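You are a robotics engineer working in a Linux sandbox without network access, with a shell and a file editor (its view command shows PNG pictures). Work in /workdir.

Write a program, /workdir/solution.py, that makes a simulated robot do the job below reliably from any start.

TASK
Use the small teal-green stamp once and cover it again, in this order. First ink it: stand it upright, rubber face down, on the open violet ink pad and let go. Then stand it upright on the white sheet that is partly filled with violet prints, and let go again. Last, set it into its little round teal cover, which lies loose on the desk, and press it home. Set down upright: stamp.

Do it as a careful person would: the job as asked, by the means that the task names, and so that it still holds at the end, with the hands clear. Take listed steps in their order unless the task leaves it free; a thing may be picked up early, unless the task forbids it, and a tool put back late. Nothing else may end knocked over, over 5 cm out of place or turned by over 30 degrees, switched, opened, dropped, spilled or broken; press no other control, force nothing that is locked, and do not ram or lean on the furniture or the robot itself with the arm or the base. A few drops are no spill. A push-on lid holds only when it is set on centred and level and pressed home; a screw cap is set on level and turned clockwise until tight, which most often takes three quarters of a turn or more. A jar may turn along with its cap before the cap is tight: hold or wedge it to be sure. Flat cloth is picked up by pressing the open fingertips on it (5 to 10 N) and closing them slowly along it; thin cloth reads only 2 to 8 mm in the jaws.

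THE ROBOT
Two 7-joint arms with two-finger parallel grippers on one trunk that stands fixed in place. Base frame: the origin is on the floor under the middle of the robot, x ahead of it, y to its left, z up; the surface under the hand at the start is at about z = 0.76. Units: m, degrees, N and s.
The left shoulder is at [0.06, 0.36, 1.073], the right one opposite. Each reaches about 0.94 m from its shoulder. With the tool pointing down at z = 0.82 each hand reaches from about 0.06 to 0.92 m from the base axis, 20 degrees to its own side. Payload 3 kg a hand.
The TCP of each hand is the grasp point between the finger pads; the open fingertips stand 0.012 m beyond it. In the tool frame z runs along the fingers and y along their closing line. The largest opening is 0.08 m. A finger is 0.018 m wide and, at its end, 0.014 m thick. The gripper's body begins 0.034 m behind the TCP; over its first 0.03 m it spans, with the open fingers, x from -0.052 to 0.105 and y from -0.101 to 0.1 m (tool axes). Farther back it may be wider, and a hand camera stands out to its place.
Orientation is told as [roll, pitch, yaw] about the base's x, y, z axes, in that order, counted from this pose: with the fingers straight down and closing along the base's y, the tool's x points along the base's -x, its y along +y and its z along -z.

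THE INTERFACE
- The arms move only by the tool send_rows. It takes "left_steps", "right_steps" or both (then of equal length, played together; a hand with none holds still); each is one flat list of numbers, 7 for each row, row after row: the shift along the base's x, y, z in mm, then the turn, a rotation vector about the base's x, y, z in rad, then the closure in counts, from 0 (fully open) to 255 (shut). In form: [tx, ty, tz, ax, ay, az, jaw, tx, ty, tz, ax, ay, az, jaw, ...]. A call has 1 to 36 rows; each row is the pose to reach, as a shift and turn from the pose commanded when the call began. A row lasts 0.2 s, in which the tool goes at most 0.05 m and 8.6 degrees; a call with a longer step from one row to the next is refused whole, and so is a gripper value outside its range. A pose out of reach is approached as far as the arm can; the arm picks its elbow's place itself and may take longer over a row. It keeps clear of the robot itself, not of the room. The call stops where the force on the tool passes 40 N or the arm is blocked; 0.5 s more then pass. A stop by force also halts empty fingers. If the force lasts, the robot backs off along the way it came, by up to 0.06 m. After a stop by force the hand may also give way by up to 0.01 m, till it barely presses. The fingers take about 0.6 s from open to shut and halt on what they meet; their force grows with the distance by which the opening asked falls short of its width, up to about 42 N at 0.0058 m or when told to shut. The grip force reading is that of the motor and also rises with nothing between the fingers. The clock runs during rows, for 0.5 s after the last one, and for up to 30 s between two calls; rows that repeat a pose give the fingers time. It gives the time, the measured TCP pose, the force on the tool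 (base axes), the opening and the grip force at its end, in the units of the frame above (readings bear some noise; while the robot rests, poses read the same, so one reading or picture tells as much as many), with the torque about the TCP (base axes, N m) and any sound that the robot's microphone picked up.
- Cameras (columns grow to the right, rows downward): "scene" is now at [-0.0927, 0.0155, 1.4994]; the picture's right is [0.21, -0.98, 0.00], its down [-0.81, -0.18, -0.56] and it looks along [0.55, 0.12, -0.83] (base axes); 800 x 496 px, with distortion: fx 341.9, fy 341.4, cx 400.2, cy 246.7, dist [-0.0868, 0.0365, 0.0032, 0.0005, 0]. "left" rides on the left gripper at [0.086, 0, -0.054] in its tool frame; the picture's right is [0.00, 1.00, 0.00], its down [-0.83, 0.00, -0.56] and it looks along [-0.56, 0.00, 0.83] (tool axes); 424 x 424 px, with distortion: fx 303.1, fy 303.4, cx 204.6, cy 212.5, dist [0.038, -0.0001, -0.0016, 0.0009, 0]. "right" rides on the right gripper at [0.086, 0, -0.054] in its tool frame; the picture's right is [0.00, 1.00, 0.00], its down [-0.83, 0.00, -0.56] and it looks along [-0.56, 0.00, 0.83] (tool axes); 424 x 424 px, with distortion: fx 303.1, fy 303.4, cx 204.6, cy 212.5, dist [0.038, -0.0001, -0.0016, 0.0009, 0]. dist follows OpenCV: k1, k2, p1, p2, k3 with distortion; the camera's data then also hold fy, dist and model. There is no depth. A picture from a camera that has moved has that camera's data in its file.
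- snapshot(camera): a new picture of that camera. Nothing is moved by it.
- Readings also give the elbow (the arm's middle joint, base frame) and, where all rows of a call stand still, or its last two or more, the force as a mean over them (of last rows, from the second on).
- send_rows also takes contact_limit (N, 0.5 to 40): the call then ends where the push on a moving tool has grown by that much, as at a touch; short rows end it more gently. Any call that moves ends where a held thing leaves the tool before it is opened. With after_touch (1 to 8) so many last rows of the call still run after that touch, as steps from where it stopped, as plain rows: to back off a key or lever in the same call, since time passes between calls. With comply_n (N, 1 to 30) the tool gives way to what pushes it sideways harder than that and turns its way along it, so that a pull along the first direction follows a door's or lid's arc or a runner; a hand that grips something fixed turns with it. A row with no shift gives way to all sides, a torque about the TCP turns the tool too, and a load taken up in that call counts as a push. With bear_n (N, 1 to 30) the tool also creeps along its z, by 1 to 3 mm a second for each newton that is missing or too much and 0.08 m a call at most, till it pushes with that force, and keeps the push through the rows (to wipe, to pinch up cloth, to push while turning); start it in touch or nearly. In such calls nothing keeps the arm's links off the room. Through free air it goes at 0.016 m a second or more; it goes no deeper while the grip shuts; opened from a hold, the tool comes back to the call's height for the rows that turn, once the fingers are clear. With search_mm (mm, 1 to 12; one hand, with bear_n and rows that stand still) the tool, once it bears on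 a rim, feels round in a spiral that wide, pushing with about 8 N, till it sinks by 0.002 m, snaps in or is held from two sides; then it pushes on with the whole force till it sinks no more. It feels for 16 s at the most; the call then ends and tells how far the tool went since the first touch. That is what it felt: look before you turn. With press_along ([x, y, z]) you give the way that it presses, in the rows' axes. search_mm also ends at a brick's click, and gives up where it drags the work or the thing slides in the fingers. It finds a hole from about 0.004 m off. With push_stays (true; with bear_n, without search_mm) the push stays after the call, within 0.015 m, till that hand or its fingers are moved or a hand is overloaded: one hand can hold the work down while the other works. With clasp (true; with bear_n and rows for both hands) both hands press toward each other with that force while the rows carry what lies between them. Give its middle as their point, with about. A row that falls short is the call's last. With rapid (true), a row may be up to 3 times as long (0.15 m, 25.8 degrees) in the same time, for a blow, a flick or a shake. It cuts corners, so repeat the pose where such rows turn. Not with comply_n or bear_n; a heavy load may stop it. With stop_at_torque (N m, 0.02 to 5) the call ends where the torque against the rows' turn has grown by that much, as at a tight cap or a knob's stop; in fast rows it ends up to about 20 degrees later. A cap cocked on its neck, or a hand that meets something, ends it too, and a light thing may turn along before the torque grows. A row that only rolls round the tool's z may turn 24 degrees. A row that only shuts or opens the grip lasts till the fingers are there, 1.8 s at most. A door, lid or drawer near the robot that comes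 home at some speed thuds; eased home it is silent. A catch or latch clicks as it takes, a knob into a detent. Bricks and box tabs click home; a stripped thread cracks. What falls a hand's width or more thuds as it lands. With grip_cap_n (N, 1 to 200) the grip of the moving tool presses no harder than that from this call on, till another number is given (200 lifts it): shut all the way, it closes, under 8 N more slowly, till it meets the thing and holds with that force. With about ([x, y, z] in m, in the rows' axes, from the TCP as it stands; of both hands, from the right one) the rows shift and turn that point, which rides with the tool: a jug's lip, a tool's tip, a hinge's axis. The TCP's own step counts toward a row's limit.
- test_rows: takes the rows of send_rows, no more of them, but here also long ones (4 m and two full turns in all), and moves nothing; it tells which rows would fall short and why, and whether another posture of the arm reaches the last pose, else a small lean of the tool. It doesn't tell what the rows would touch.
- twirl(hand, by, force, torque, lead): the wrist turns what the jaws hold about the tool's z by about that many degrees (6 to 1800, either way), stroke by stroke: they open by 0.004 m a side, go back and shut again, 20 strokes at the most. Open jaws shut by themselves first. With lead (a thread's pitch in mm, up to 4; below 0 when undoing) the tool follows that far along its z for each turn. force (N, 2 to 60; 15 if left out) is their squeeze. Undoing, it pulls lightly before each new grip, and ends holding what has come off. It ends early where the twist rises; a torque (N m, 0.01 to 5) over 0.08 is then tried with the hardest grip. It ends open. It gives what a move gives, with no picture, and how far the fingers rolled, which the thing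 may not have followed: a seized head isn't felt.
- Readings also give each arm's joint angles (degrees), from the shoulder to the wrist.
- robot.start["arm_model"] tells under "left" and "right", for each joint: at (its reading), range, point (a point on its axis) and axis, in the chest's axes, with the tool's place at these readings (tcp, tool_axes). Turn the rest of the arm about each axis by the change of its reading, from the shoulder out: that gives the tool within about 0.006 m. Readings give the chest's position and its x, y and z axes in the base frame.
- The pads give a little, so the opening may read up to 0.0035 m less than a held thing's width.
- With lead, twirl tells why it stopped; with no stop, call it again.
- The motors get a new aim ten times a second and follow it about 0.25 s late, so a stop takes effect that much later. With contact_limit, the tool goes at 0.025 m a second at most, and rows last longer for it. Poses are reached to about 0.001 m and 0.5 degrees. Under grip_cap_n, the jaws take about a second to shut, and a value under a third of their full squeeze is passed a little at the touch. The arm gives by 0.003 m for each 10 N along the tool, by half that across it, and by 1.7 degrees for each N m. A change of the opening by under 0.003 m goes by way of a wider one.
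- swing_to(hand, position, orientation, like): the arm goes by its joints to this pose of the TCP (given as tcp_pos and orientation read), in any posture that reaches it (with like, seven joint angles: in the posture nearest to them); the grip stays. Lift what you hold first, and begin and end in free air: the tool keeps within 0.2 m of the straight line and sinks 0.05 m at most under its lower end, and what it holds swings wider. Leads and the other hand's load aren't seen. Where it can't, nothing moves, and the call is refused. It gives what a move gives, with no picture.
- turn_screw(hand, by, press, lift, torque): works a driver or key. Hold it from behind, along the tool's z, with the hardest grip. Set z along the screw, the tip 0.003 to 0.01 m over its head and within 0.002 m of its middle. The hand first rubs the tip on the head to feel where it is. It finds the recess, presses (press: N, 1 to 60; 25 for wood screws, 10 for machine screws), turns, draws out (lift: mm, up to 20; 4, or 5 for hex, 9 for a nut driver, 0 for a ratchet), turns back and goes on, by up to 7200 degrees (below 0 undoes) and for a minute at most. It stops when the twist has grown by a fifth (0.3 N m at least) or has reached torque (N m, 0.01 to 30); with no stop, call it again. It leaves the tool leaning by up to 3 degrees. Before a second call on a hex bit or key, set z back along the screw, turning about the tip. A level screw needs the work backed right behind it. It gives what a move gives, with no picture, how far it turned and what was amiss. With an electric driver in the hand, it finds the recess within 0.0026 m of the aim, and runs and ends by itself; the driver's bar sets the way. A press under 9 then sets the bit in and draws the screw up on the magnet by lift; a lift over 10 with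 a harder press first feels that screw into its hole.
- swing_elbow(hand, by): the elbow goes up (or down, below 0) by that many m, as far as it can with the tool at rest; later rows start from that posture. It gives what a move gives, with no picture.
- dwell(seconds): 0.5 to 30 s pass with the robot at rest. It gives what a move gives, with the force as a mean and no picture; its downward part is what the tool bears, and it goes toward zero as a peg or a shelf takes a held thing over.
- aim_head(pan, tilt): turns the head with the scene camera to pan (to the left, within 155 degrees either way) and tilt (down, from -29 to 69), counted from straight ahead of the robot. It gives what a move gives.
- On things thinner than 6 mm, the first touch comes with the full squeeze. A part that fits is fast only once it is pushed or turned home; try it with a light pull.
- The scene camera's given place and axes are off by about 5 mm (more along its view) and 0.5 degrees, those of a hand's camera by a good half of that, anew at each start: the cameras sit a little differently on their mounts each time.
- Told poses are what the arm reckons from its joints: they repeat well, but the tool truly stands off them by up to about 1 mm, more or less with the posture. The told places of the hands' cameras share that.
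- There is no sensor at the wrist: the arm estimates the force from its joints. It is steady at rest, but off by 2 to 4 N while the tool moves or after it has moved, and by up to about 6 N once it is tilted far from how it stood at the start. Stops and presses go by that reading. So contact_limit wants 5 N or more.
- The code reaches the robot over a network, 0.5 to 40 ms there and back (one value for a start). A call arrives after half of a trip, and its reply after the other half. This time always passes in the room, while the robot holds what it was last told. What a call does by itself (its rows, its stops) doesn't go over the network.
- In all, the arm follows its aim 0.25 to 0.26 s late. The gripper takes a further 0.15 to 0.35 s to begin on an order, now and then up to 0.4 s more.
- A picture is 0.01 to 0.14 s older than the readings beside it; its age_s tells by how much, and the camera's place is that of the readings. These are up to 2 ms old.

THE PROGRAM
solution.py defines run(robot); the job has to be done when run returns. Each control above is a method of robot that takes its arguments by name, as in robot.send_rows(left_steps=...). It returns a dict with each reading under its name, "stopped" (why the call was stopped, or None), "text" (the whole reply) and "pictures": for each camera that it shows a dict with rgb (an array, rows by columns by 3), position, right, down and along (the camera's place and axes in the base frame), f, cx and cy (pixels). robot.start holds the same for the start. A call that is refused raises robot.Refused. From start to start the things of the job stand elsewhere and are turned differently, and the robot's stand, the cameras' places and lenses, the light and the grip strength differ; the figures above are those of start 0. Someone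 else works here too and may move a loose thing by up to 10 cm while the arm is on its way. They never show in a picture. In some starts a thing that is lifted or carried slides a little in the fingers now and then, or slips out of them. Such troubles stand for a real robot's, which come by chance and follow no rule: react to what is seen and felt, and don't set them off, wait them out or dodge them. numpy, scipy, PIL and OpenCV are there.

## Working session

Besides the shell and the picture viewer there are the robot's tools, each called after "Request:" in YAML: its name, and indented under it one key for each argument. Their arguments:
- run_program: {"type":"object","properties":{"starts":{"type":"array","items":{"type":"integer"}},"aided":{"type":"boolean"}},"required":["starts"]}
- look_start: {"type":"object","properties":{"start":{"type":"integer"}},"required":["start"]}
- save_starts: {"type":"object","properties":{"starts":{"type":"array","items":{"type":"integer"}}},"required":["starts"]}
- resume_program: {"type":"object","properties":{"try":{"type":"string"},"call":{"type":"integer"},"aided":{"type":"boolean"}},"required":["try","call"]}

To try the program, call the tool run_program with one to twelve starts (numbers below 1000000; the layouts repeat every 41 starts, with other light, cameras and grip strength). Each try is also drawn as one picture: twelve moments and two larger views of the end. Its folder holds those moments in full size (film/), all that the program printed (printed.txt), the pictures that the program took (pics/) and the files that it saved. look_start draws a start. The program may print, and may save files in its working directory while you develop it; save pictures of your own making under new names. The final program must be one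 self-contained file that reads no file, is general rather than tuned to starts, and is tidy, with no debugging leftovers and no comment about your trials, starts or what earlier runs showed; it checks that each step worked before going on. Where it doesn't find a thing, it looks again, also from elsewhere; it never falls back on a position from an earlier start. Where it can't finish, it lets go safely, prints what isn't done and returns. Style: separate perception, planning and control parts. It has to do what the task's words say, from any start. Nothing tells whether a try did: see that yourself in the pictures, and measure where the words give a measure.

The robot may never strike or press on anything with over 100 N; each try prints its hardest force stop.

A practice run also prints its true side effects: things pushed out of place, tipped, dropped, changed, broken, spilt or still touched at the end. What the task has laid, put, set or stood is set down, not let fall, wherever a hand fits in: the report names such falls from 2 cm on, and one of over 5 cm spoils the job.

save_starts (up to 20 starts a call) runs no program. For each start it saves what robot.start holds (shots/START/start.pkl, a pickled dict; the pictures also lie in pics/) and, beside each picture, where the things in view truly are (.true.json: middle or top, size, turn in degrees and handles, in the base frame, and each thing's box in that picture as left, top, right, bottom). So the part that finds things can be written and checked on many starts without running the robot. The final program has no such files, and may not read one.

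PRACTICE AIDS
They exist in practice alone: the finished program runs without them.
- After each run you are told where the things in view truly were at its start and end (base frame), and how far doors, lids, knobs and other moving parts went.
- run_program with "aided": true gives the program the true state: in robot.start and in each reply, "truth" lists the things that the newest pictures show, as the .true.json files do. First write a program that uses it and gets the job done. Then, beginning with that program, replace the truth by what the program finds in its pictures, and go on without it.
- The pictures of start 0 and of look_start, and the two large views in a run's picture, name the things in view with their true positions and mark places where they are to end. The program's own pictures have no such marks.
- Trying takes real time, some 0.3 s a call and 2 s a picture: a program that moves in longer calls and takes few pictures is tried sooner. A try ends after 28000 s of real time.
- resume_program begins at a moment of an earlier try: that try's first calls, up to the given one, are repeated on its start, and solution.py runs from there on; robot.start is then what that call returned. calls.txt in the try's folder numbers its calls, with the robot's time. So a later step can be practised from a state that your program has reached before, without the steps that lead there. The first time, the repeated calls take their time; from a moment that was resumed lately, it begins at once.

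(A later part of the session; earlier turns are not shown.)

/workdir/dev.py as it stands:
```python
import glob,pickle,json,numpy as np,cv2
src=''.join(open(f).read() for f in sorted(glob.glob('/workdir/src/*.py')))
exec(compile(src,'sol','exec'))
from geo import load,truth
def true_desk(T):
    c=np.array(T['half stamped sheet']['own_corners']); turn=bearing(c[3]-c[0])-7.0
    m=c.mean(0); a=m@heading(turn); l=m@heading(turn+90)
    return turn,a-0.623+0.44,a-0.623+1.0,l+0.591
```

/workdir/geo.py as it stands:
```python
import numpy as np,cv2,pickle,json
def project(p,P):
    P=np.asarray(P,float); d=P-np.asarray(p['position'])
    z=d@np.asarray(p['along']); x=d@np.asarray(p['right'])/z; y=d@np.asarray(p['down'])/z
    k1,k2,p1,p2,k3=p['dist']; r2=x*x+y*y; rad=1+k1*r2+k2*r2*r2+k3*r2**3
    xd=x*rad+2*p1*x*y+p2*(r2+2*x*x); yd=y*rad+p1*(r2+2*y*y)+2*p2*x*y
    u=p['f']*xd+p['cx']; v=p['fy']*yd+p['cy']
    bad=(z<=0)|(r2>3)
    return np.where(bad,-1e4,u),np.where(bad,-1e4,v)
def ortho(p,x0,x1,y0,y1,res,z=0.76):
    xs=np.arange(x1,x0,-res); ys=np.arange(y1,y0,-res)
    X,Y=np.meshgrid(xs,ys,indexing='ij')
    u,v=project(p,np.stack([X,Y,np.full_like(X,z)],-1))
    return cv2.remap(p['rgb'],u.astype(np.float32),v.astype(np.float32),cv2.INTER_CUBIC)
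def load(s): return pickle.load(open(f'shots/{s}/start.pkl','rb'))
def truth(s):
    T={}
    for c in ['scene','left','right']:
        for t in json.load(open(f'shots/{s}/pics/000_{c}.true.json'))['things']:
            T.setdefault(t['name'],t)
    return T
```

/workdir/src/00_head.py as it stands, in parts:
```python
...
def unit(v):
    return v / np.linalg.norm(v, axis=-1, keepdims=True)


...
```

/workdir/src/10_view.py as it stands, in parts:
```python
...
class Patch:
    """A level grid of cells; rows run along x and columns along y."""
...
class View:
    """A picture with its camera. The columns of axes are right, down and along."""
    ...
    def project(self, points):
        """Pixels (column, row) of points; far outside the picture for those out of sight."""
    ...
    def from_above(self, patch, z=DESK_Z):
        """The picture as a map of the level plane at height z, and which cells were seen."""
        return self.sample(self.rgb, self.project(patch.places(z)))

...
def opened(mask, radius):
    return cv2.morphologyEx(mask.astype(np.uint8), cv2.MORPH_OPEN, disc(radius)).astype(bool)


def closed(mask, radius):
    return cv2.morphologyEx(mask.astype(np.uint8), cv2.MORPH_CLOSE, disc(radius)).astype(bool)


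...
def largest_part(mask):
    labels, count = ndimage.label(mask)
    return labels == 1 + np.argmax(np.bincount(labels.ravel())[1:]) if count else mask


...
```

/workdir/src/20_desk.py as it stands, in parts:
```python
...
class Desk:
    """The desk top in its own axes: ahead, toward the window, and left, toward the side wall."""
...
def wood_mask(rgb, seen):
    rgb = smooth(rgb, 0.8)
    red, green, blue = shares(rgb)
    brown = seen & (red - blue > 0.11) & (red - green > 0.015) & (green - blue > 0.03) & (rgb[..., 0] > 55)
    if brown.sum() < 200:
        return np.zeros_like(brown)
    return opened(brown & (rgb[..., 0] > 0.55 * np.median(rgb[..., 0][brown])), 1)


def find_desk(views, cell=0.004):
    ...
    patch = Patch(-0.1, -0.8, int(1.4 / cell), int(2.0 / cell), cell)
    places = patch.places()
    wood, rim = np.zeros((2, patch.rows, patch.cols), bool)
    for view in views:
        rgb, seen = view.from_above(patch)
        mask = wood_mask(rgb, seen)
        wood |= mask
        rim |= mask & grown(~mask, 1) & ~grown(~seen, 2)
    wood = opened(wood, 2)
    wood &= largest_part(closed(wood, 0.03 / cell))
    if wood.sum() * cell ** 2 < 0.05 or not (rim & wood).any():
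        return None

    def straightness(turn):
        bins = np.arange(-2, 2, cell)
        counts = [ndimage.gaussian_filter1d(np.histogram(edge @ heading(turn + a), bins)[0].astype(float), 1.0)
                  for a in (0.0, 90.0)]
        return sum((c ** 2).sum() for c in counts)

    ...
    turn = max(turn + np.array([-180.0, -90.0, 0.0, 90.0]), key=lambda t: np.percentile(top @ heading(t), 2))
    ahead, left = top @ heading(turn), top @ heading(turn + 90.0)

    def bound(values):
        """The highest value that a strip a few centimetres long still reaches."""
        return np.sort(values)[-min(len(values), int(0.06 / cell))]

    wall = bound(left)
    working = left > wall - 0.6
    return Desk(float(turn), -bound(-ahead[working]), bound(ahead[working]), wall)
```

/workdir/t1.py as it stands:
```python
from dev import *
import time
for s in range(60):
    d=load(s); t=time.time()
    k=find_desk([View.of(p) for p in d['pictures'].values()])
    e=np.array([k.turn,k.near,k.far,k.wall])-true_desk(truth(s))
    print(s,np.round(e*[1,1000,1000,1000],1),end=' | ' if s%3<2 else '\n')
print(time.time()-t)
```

```bash
cd /workdir; cat > t2.py <<'E'
from dev import *
ims=[]
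for s in [0,2,3,6,15,20,27,37,38,41,46,59]:
    d=load(s); cell=.004
    patch = Patch(-0.1, -0.8, int(1.4 / cell), int(2.0 / cell), cell)
    o=np.zeros((patch.rows,patch.cols,3),np.uint8)
    for i,p in enumerate(d['pictures'].values()):
        rgb,seen=View.of(p).from_above(patch); o[...,i]=wood_mask(rgb,seen)*255
    o=cv2.resize(o[::-1,::-1],None,fx=.8,fy=.8); cv2.putText(o,str(s),(5,20),0,.7,(255,255,255)); ims.append(o)
cv2.imwrite('v/a.png',np.vstack([np.hstack(ims[i:i+4]) for i in (0,4,8)]))
E
python3 t2.py
```

```text
(no output)
```

View /workdir/v/a.png

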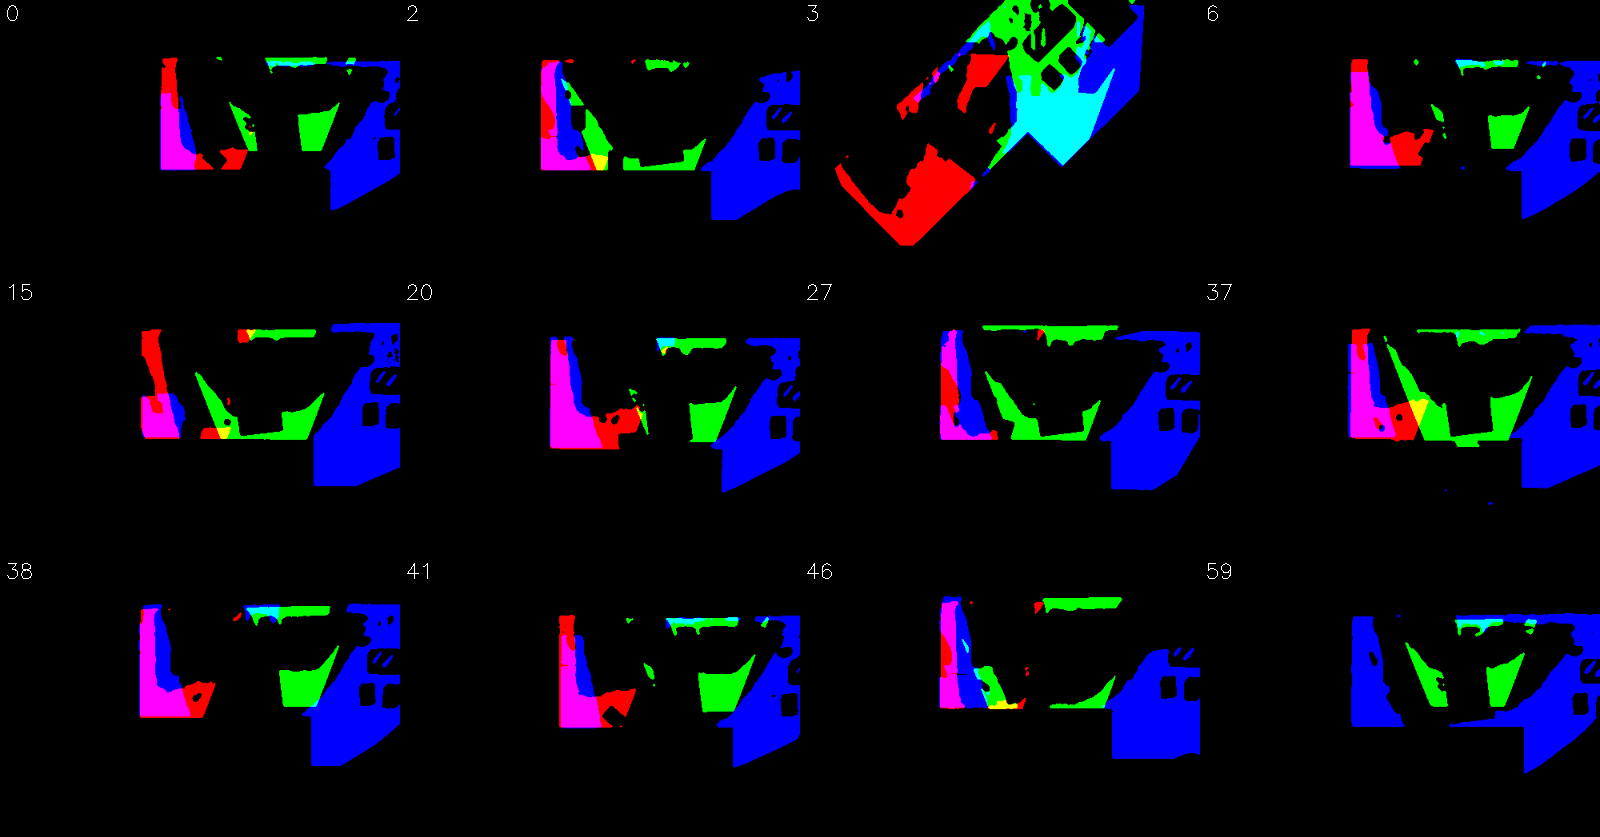

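```bash
cd /workdir; python3 - <<'E'
s=open('src/20_desk.py').read()
s=s.replace("""    wood = opened(wood, 2)
    wood &= largest_part(closed(wood, 0.03 / cell))
    if wood.sum() * cell ** 2 < 0.05 or not (rim & wood).any():""","""    labels, _ = ndimage.label(opened(wood, 2))
    wood = (labels > 0) & (np.bincount(labels.ravel())[labels] * cell ** 2 > 0.003)
    if wood.sum() * cell ** 2 < 0.03 or not (rim & wood).any():""")
s=s.replace("""    working = left > wall - 0.6
    return Desk(float(turn), -bound(-ahead[working]), bound(ahead[working]), wall)""","""    return Desk(float(turn), -bound(-ahead[left > wall - 0.25]), bound(ahead[left > wall - 0.8]), wall)""")
s=s.replace("red - blue > 0.11","red - blue > 0.09")
open('src/20_desk.py','w').write(s)
s=open('t1.py').read()
s=s.replace("print(s,np.round(e*[1,1000,1000,1000],1),end=' | ' if s%3<2 else '\\n')","print('%d %.1f %d %d %d'%(s,*(e*[1,1000,1000,1000])),end=' | ' if s%6<5 else '\\n')")
open('t1.py','w').write(s)
E
python3 t1.py
```

```text
0 -0.5 0 6 2 | 1 0.0 9 -2 -4 | 2 0.0 3 -4 -4 | 3 -0.6 0 -3 2 | 4 0.0 0 3 1 | 5 0.0 0 27 -4
6 -0.7 6 0 9 | 7 -0.2 5 14 5 | 8 0.0 -4 0 9 | 9 -0.2 1 -10 -3 | 10 0.0 0 0 15 | 11 0.0 -6 -6 0
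12 0.0 3 0 1 | 13 0.0 0 0 1 | 14 -0.5 -1 0 4 | 15 -0.5 1 -8 -2 | 16 -0.5 -4 6 8 | 17 -0.2 5 0 8
18 0.0 3 -4 -2 | 19 0.0 1 -6 -4 | 20 0.0 3 3 -2 | 21 0.0 5 1 -2 | 22 -0.2 5 -8 -2 | 23 -0.7 0 -6 16
24 0.0 1 -2 0 | 25 0.0 7 3 -2 | 26 0.5 3 2 -7 | 27 -0.5 -2 11 4 | 28 0.0 0 -8 -6 | 29 0.5 3 -3 -7
30 0.5 3 2 4 | 31 0.0 5 5 0 | 32 0.3 1 -6 -12 | 33 0.0 5 5 -8 | 34 0.0 1 1 -6 | 35 -0.2 -2 3 2
36 0.0 0 0 1 | 37 2.8 11 8 -19 | 38 0.5 8 12 -2 | 39 0.0 1 5 1 | 40 -0.2 -6 -10 0 | 41 0.5 5 6 -4
42 0.0 5 1 -4 | 43 0.3 4 29 -6 | 44 0.0 1 7 -3 | 45 0.0 3 -12 1 | 46 0.0 0 0 0 | 47 1.0 11 1 -6
48 -0.5 -3 9 2 | 49 -0.2 1 3 12 | 50 0.8 10 9 -6 | 51 -0.2 1 -14 -1 | 52 0.0 5 -2 0 | 53 0.0 3 -4 -6
54 0.5 5 -11 -3 | 55 1.0 2 24 7 | 56 0.3 0 7 -6 | 57 0.0 15 11 1 | 58 0.0 0 11 5 | 59 0.5 13 6 -14
0.08074212074279785
```

```bash
cd /workdir; cat > src/50_arm.py <<'E'
# ----------------------------------------------------------------------------
# Planning: the arm's kinematics and shape
# A pose is [x, y, z, yaw, pitch, roll] of the TCP. The yaw counts whole turns, and a
# positive pitch raises the camera's side of the hand.
# ----------------------------------------------------------------------------
TOOL_DOWN = np.diag([-1.0, 1.0, -1.0])
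CAMERA_IN_TOOL = np.array([0.086, 0.0, -0.054])
CAMERA_LEAN = 34.0
FULL_OPENING = 0.08
GRASP_OPENING = 0.05


def tool_axes(pose):
    pose = np.asarray(pose, float)
    turn = Rotation.from_euler("ZYX", pose[..., 3:].reshape(-1, 3), degrees=True).as_matrix()
    return turn.reshape(pose.shape[:-1] + (3, 3)) @ TOOL_DOWN


def make_poses(position, yaw, pitch=0.0, roll=0.0):
    position = np.asarray(position, float)
    return np.stack(np.broadcast_arrays(*np.moveaxis(position, -1, 0), yaw, pitch, roll), -1).astype(float)


def shifted(pose, by):
    return pose + make_poses(by, 0.0)


def box_corners(xs, ys, zs):
    return np.array([(x, y, z) for x in xs for y in ys for z in zs])


def finger_solids(opening):
    """Convex pieces that enclose the fingers, in the tool frame."""
    solids = []
    for side in (-1, 1):
        inner = opening / 2 - 0.001
        tip = box_corners((-0.010, 0.010), side * (inner + np.array([0, 0.017])), (-0.009, 0.013))
        root = box_corners((-0.012, 0.012), side * (inner + np.array([0.012, 0.030])), (-0.036,))
        knee = box_corners((-0.010, 0.010), side * (inner + np.array([0.004, 0.021])), (-0.008,))
        solids += [tip, np.vstack([root, knee])]
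    return solids


def with_radius(centres, radius):
    return np.column_stack([centres, np.full(len(centres), radius)])


# Balls (x, y, z, radius) in the tool frame: palm, the box on its back, camera, flange and its plug.
HAND_BALLS = np.vstack([
    with_radius(box_corners((-0.022, 0.0, 0.022), np.linspace(-0.098, 0.098, 9), (-0.038,)), 0.004),
    with_radius(box_corners((-0.012, 0.012), (-0.085, 0.085), (-0.085,)), 0.021),
    with_radius(box_corners((-0.051,), (-0.017, 0.0, 0.017), (-0.043, -0.08)), 0.002),
    with_radius(box_corners((0.093,), (0.0,), (-0.059,)), 0.021),
    with_radius(box_corners((-0.015, 0.015), (-0.075, 0.075), (-0.12,)), 0.025),
    with_radius(box_corners((0.0,), (0.0,), (-0.125, -0.155, -0.19, -0.235)), 0.05)])


def finger_balls(opening):
    return np.vstack([with_radius(box_corners((0.0,), np.array([-1, 1]) * (opening / 2 + out), (z,)), 0.011)
                      for out, z in ((0.007, 0.003), (0.018, -0.022))])


class Arm:
    """Kinematics of one arm for many postures at once (rows of joint angles in rad)."""

    def __init__(self, model, chest_position, chest_axes):
        chest = np.array(chest_axes, float).T
        self.zero = np.radians(model["at"])
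        self.limits = np.radians(model["range"])
        self.points = np.array(model["point"]) @ chest.T + chest_position
        self.axes = unit(np.array(model["axis"]) @ chest.T)
        self.tcp = chest @ model["tcp"] + chest_position
        self.tool = Rotation.from_matrix(chest @ np.array(model["tool_axes"]).T).as_matrix()
        self.shoulder = self.points[0]
        self.side = np.sign(self.shoulder[1])
        self.forearm_sign = np.sign(self.axes[4] @ (self.points[4] - self.points[3]))

    def forward(self, q):
        """TCP, tool axes, and a point on each joint's axis with that axis."""
        turn, shift = np.tile(np.eye(3), (len(q), 1, 1)), np.zeros((len(q), 3))
        points, axes = [], []
        for point, axis, angle in zip(self.points, self.axes, (q - self.zero).T):
            points.append(turn @ point + shift)
            axes.append(turn @ axis)
            turn = turn @ Rotation.from_rotvec(angle[:, None] * axis).as_matrix()
            shift = points[-1] - turn @ point
        return turn @ self.tcp + shift, turn @ self.tool, np.stack(points, 1), np.stack(axes, 1)

    def follow(self, q, poses, steps=3):
        """The nearest postures that give the poses, as the robot picks them, and their misses."""
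        wanted = tool_axes(poses)
        for step in range(steps + 1):
            tcp, tool, points, axes = self.forward(q)
            twist = 0.5 * np.cross(tool, wanted, axis=1).sum(2)
            miss = np.hstack([poses[:, :3] - tcp, twist])
            if step == steps:
                return q, np.linalg.norm(miss[:, :3], axis=1) + 0.1 * np.linalg.norm(twist, axis=1)
            jacobian = np.concatenate([np.cross(axes, tcp[:, None] - points), axes], 2)
            normal = jacobian.transpose(0, 2, 1) @ jacobian + 2e-5 * np.eye(6)
            change = (jacobian @ np.linalg.solve(normal, miss[..., None]))[..., 0]
            q = np.clip(q + np.clip(change, -0.4, 0.4), *self.limits.T)

    def balls(self, q, tip_balls):
        """Centres and radii of balls that enclose the arm; those of tip_balls come first."""
        tcp, tool, points, axes = self.forward(q)
        own = np.vstack([tip_balls, HAND_BALLS])
        centres = [tcp[:, None] + own[:, :3] @ tool.transpose(0, 2, 1)]
        radii = list(own[:, 3])
        back, inward = -self.forearm_sign * axes[:, 4], -self.side * axes[:, 5]
        for along, aside, radius in ((0, -0.005, 0.052), (0, 0.04, 0.055), (0, 0.085, 0.05), (0.07, 0.09, 0.042),
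                                     (0.14, 0.06, 0.048), (0.2, 0.02, 0.06), (0.26, 0, 0.06), (0.32, 0, 0.06)):
            centres.append((points[:, 4] + along * back + aside * inward)[:, None])
            radii.append(radius)
        for aside in (-0.06, 0.06):
            centres.append((points[:, 3] + aside * axes[:, 3])[:, None])
            radii.append(0.062)
        return np.concatenate(centres, 1), np.array(radii)


E
cat > t3.py <<'E'
from dev import *
m,L,Rr=pickle.load(open('runs/006_start15/log.pkl','rb'))
arm=Arm(m['left'],[0,0,1.073],np.eye(3)); d='runs/006_start15/pics/'
def pic(n):
    p=json.load(open(d+n+'.json')); p['rgb']=cv2.imread(d+n+'.png')[...,::-1]; return View.of(p)
ims=[]
for n,q in [('006_right',[9.0,6.9,13.4,121.1,-2.0,52.2,23.5]),('009_right',[4.2,7.1,18.2,121.0,-2.8,52.5,-66.1]),('007_scene',[9.0,6.9,13.4,121.1,-2.0,52.2,23.5])]:
    v=pic(n); c,r=arm.balls(np.radians([q]),finger_balls(.08)); k=4 if 'right' in n else 2
    im=cv2.resize(v.rgb.astype(np.uint8),None,fx=k,fy=k,interpolation=cv2.INTER_CUBIC)
    for a,b in zip(c[0],r):
        u=(v.project(a)+.5)*k; rr=b/((a-v.position)@v.axes[:,2])*v.lens[0,0]*k
        cv2.circle(im,(int(u[0]),int(u[1])),max(1,int(rr)),(255,0,0),1)
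    ims.append(im[::-1,::-1][0:1040,560:1180] if 'right' in n else np.pad(im,((0,48),(0,0),(0,0)))[:,300:900])
cv2.imwrite('v/a.png',np.hstack(ims)[...,::-1])
E
python3 t3.py
```

```text
(no output)
```

View /workdir/v/a.png

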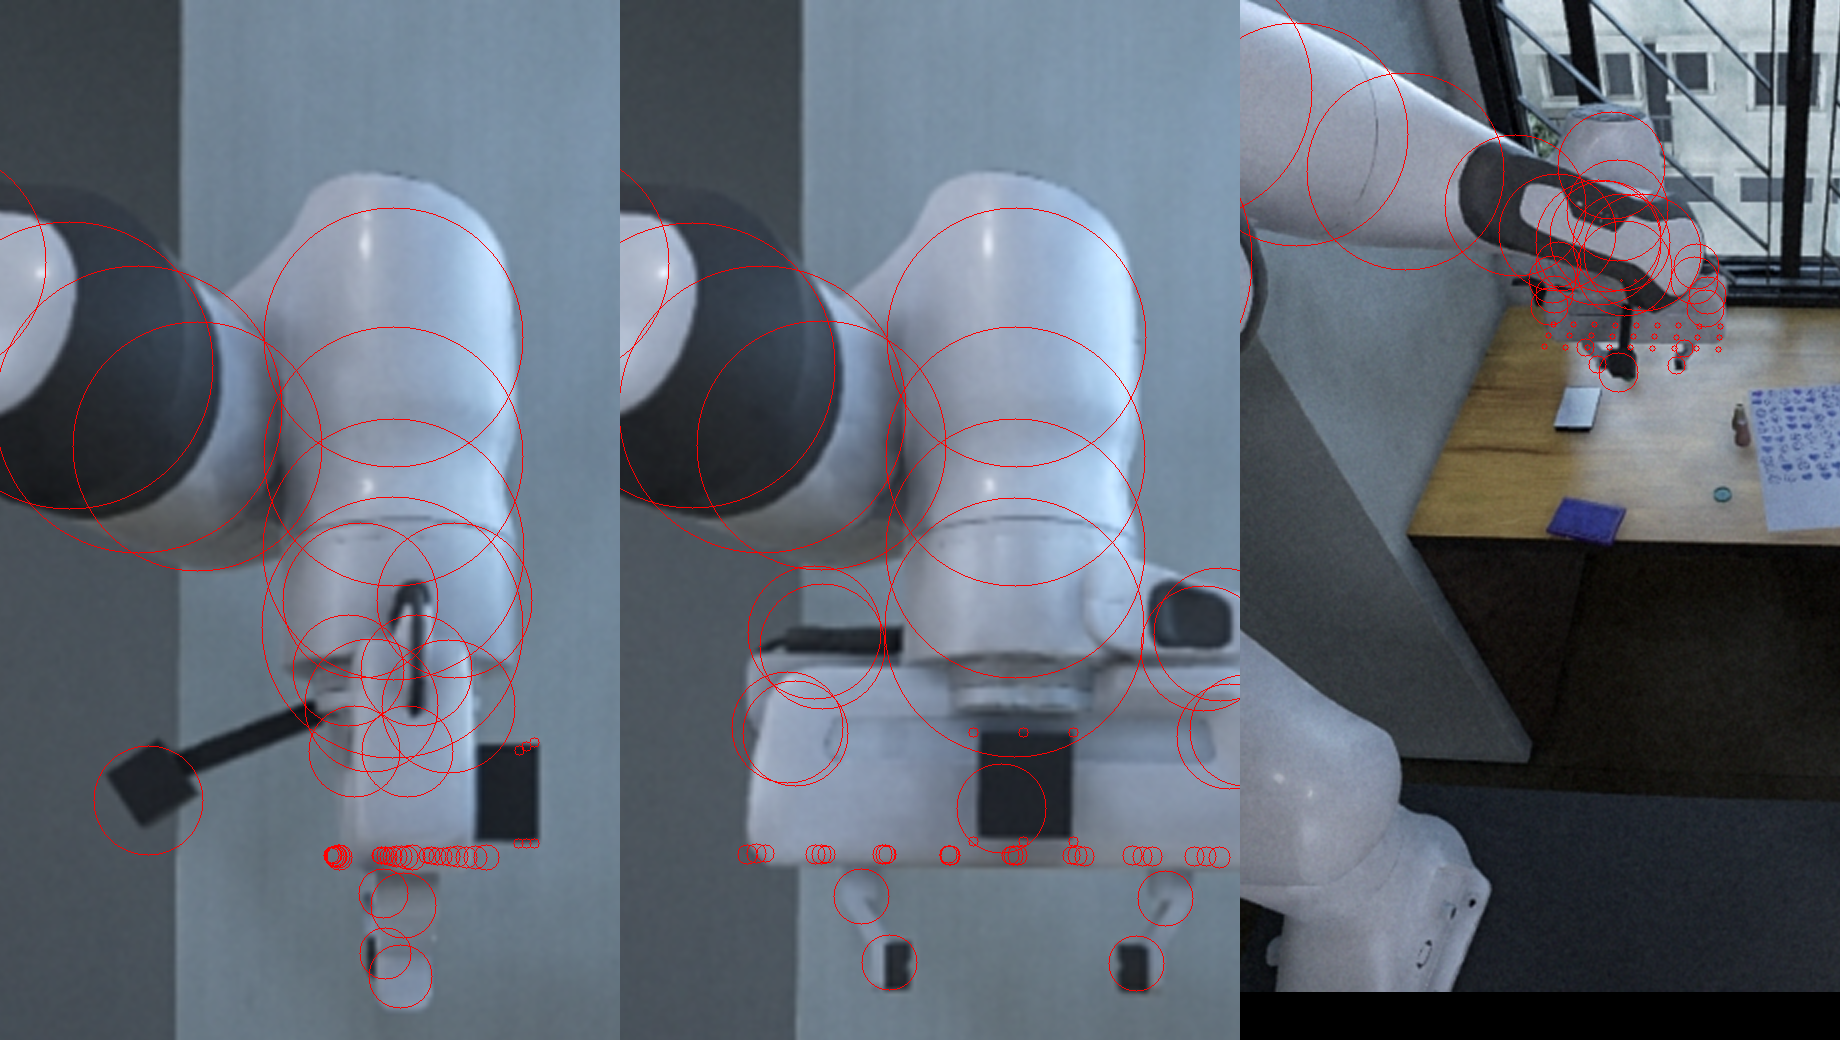

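```bash
cd /workdir && ls && ls src runs && cat src/00_head.py src/10_view.py
```

```text
base.py
crop.py
dev.py
e1.py
geo.py
kin.py
mont.py
pics
runs
sheet.py
shots
solution.py
src
start0
t1.py
t2.py
t3.py
tab.py
v
runs:
004_start1
005_start1
006_start15
007_start1
008_start2
009_start2

src:
00_head.py
10_view.py
20_desk.py
50_arm.py
"""Ink the teal stamp, print it on the sheet and press it into its cover.

The file has four parts: perception (pictures to places), planning (places to
arm paths), control (paths to robot calls) and the job that strings them together.
Lengths are in metres and angles in degrees, in the robot's base frame.
"""
from dataclasses import dataclass, replace

import cv2
import numpy as np
from scipy import ndimage
from scipy.optimize import least_squares
from scipy.spatial.transform import Rotation

# ----------------------------------------------------------------------------
# What is known beforehand: the desk's height and the shapes of the things
# ----------------------------------------------------------------------------
DESK_Z = 0.76
UP = np.array([0.0, 0.0, 1.0])

# Bodies of revolution, as (height over the foot, radius).
STAMP_PROFILE = np.array([
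    (0.0, 9.6), (2.0, 10.2), (4.0, 11.6), (6.0, 12.6), (8.0, 12.7), (10.0, 12.2),
    (13.0, 11.0), (16.0, 10.0), (20.0, 9.2), (26.0, 8.4), (33.0, 7.7), (40.0, 7.1)]) / 1000
COVER_PROFILE = np.array([(0.0, 12.8), (3.0, 13.0), (6.0, 13.0)]) / 1000
STAMP_HEIGHT = 0.040
COVER_FLOOR = 0.002
COVER_RIM = 0.006
PAD_SIZE = (0.095, 0.064)
PAD_HEIGHT = 0.012
SHEET_SIZE = (0.297, 0.210)


class Trouble(Exception):
    """A step cannot go on in the way that it was begun."""


def unit(v):
    return v / np.linalg.norm(v, axis=-1, keepdims=True)


def heading(degrees):
    """Level unit vectors that point the given way."""
    a = np.radians(degrees)
    return np.stack([np.cos(a), np.sin(a), np.zeros_like(a)], -1)


def bearing(v):
    return np.degrees(np.arctan2(v[..., 1], v[..., 0]))


# ----------------------------------------------------------------------------
# Perception: cameras
# ----------------------------------------------------------------------------
@dataclass(frozen=True)
class Patch:
    """A level grid of cells; rows run along x and columns along y."""
    x0: float
    y0: float
    rows: int
    cols: int
    cell: float

    @classmethod
    def around(cls, centre, half, cell):
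        n = int(round(half / cell))
        return cls(centre[0] - n * cell, centre[1] - n * cell, 2 * n + 1, 2 * n + 1, cell)

    @classmethod
    def covering(cls, points, cell):
        low, high = points[:, :2].min(0), points[:, :2].max(0)
        return cls(*low, *(np.ceil((high - low) / cell).astype(int) + 1), cell)

    def place(self, row, col, z=DESK_Z):
        row, col = np.asarray(row, float), np.asarray(col, float)
        return np.stack([self.x0 + row * self.cell, self.y0 + col * self.cell, np.full(row.shape, z)], -1)

    def places(self, z=DESK_Z):
        return self.place(*np.indices((self.rows, self.cols)), z)

    def index(self, points):
        return (points[..., 0] - self.x0) / self.cell, (points[..., 1] - self.y0) / self.cell


@dataclass(frozen=True)
class View:
    """A picture with its camera. The columns of axes are right, down and along."""
    rgb: np.ndarray
    position: np.ndarray
    axes: np.ndarray
    lens: np.ndarray
    dist: np.ndarray
    clear: np.ndarray           # False where the robot's own fingers are in the way

    @classmethod
    def of(cls, picture):
        rgb = np.asarray(picture["rgb"], np.float32)
        axes = np.column_stack([picture[k] for k in ("right", "down", "along")])
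        lens = np.array([[picture["f"], 0, picture["cx"]],
                         [0, picture.get("fy", picture["f"]), picture["cy"]], [0, 0, 1]])
        return cls(rgb, np.array(picture["position"], float), Rotation.from_matrix(axes).as_matrix(), lens,
                   np.array(picture.get("dist", np.zeros(5)), float), np.ones(rgb.shape[:2], bool))

    def project(self, points):
        """Pixels (column, row) of points; far outside the picture for those out of sight."""
        local = (np.asarray(points) - self.position) @ self.axes
        depth = np.maximum(local[..., 2], 1e-6)
        x, y = local[..., 0] / depth, local[..., 1] / depth
        r2 = x * x + y * y
        lost = r2 > 2.5
        x, y, r2 = (np.where(lost, 0.0, a) for a in (x, y, r2))
        k1, k2, p1, p2, k3 = self.dist
        radial = 1 + r2 * (k1 + r2 * (k2 + r2 * k3))
        u = self.lens[0, 0] * (x * radial + 2 * p1 * x * y + p2 * (r2 + 2 * x * x)) + self.lens[0, 2]
        v = self.lens[1, 1] * (y * radial + p1 * (r2 + 2 * y * y) + 2 * p2 * x * y) + self.lens[1, 2]
        return np.where(lost[..., None], -1e3, np.stack([u, v], -1))

    def cast(self, pixels, z):
        """Where the rays through the pixels meet the level plane at height z."""
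        pixels = np.asarray(pixels, float)
        flat = cv2.undistortPoints(pixels.reshape(-1, 1, 2), self.lens, self.dist).reshape(-1, 2)
        rays = np.column_stack([flat, np.ones(len(flat))]) @ self.axes.T
        points = self.position + rays * ((z - self.position[2]) / np.minimum(rays[:, 2:], -1e-3))
        return points.reshape(pixels.shape[:-1] + (3,))

    def sample(self, image, pixels):
        """Values of an image at an array of pixels, and whether each pixel shows the room."""
        u, v = (np.ascontiguousarray(pixels[..., k], np.float32) for k in (0, 1))
        values = cv2.remap(image, u, v, cv2.INTER_LINEAR, borderMode=cv2.BORDER_REPLICATE)
        return values, cv2.remap(self.clear.astype(np.float32), u, v, cv2.INTER_LINEAR) > 0.99

    def from_above(self, patch, z=DESK_Z):
        """The picture as a map of the level plane at height z, and which cells were seen."""
        return self.sample(self.rgb, self.project(patch.places(z)))

    def without(self, solids):
        """This view with the outlines of some convex solids (arrays of corners) blanked."""
        clear = np.ones(self.rgb.shape[:2], np.uint8)
        for corners in solids:
            pixels = self.project(corners)
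            pixels = pixels[pixels[:, 0] > -999]
            if len(pixels) > 2:
                cv2.fillConvexPoly(clear, cv2.convexHull(np.round(pixels).astype(np.int32)), 0)
        return replace(self, clear=clear.astype(bool))


def smooth(image, sigma):
    return cv2.GaussianBlur(image, (0, 0), sigma)


def disc(radius):
    r = max(1, int(round(radius)))
    return cv2.getStructuringElement(cv2.MORPH_ELLIPSE, (2 * r + 1, 2 * r + 1))


def opened(mask, radius):
    return cv2.morphologyEx(mask.astype(np.uint8), cv2.MORPH_OPEN, disc(radius)).astype(bool)


def closed(mask, radius):
    return cv2.morphologyEx(mask.astype(np.uint8), cv2.MORPH_CLOSE, disc(radius)).astype(bool)


def grown(mask, radius):
    return cv2.dilate(mask.astype(np.uint8), disc(radius)).astype(bool)


def largest_part(mask):
    labels, count = ndimage.label(mask)
    return labels == 1 + np.argmax(np.bincount(labels.ravel())[1:]) if count else mask


def shares(rgb):
    """Red, green and blue as shares of their sum; very dark pixels come out grey."""
    total = rgb.sum(-1, keepdims=True)
    return np.moveaxis((rgb + 3) / (total + 9), -1, 0)


def detail(rgb, seen, fine, coarse):
    """Band-passed log brightness per colour, which changes little with exposure and glare."""
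    log = np.log(rgb + 12) * seen[..., None]
    weight = seen.astype(np.float32)
    near, far = (smooth(log, s) / np.maximum(smooth(weight, s), 1e-3)[..., None] for s in (fine, coarse))
    return ((near - far) * seen[..., None]).astype(np.float32)
```

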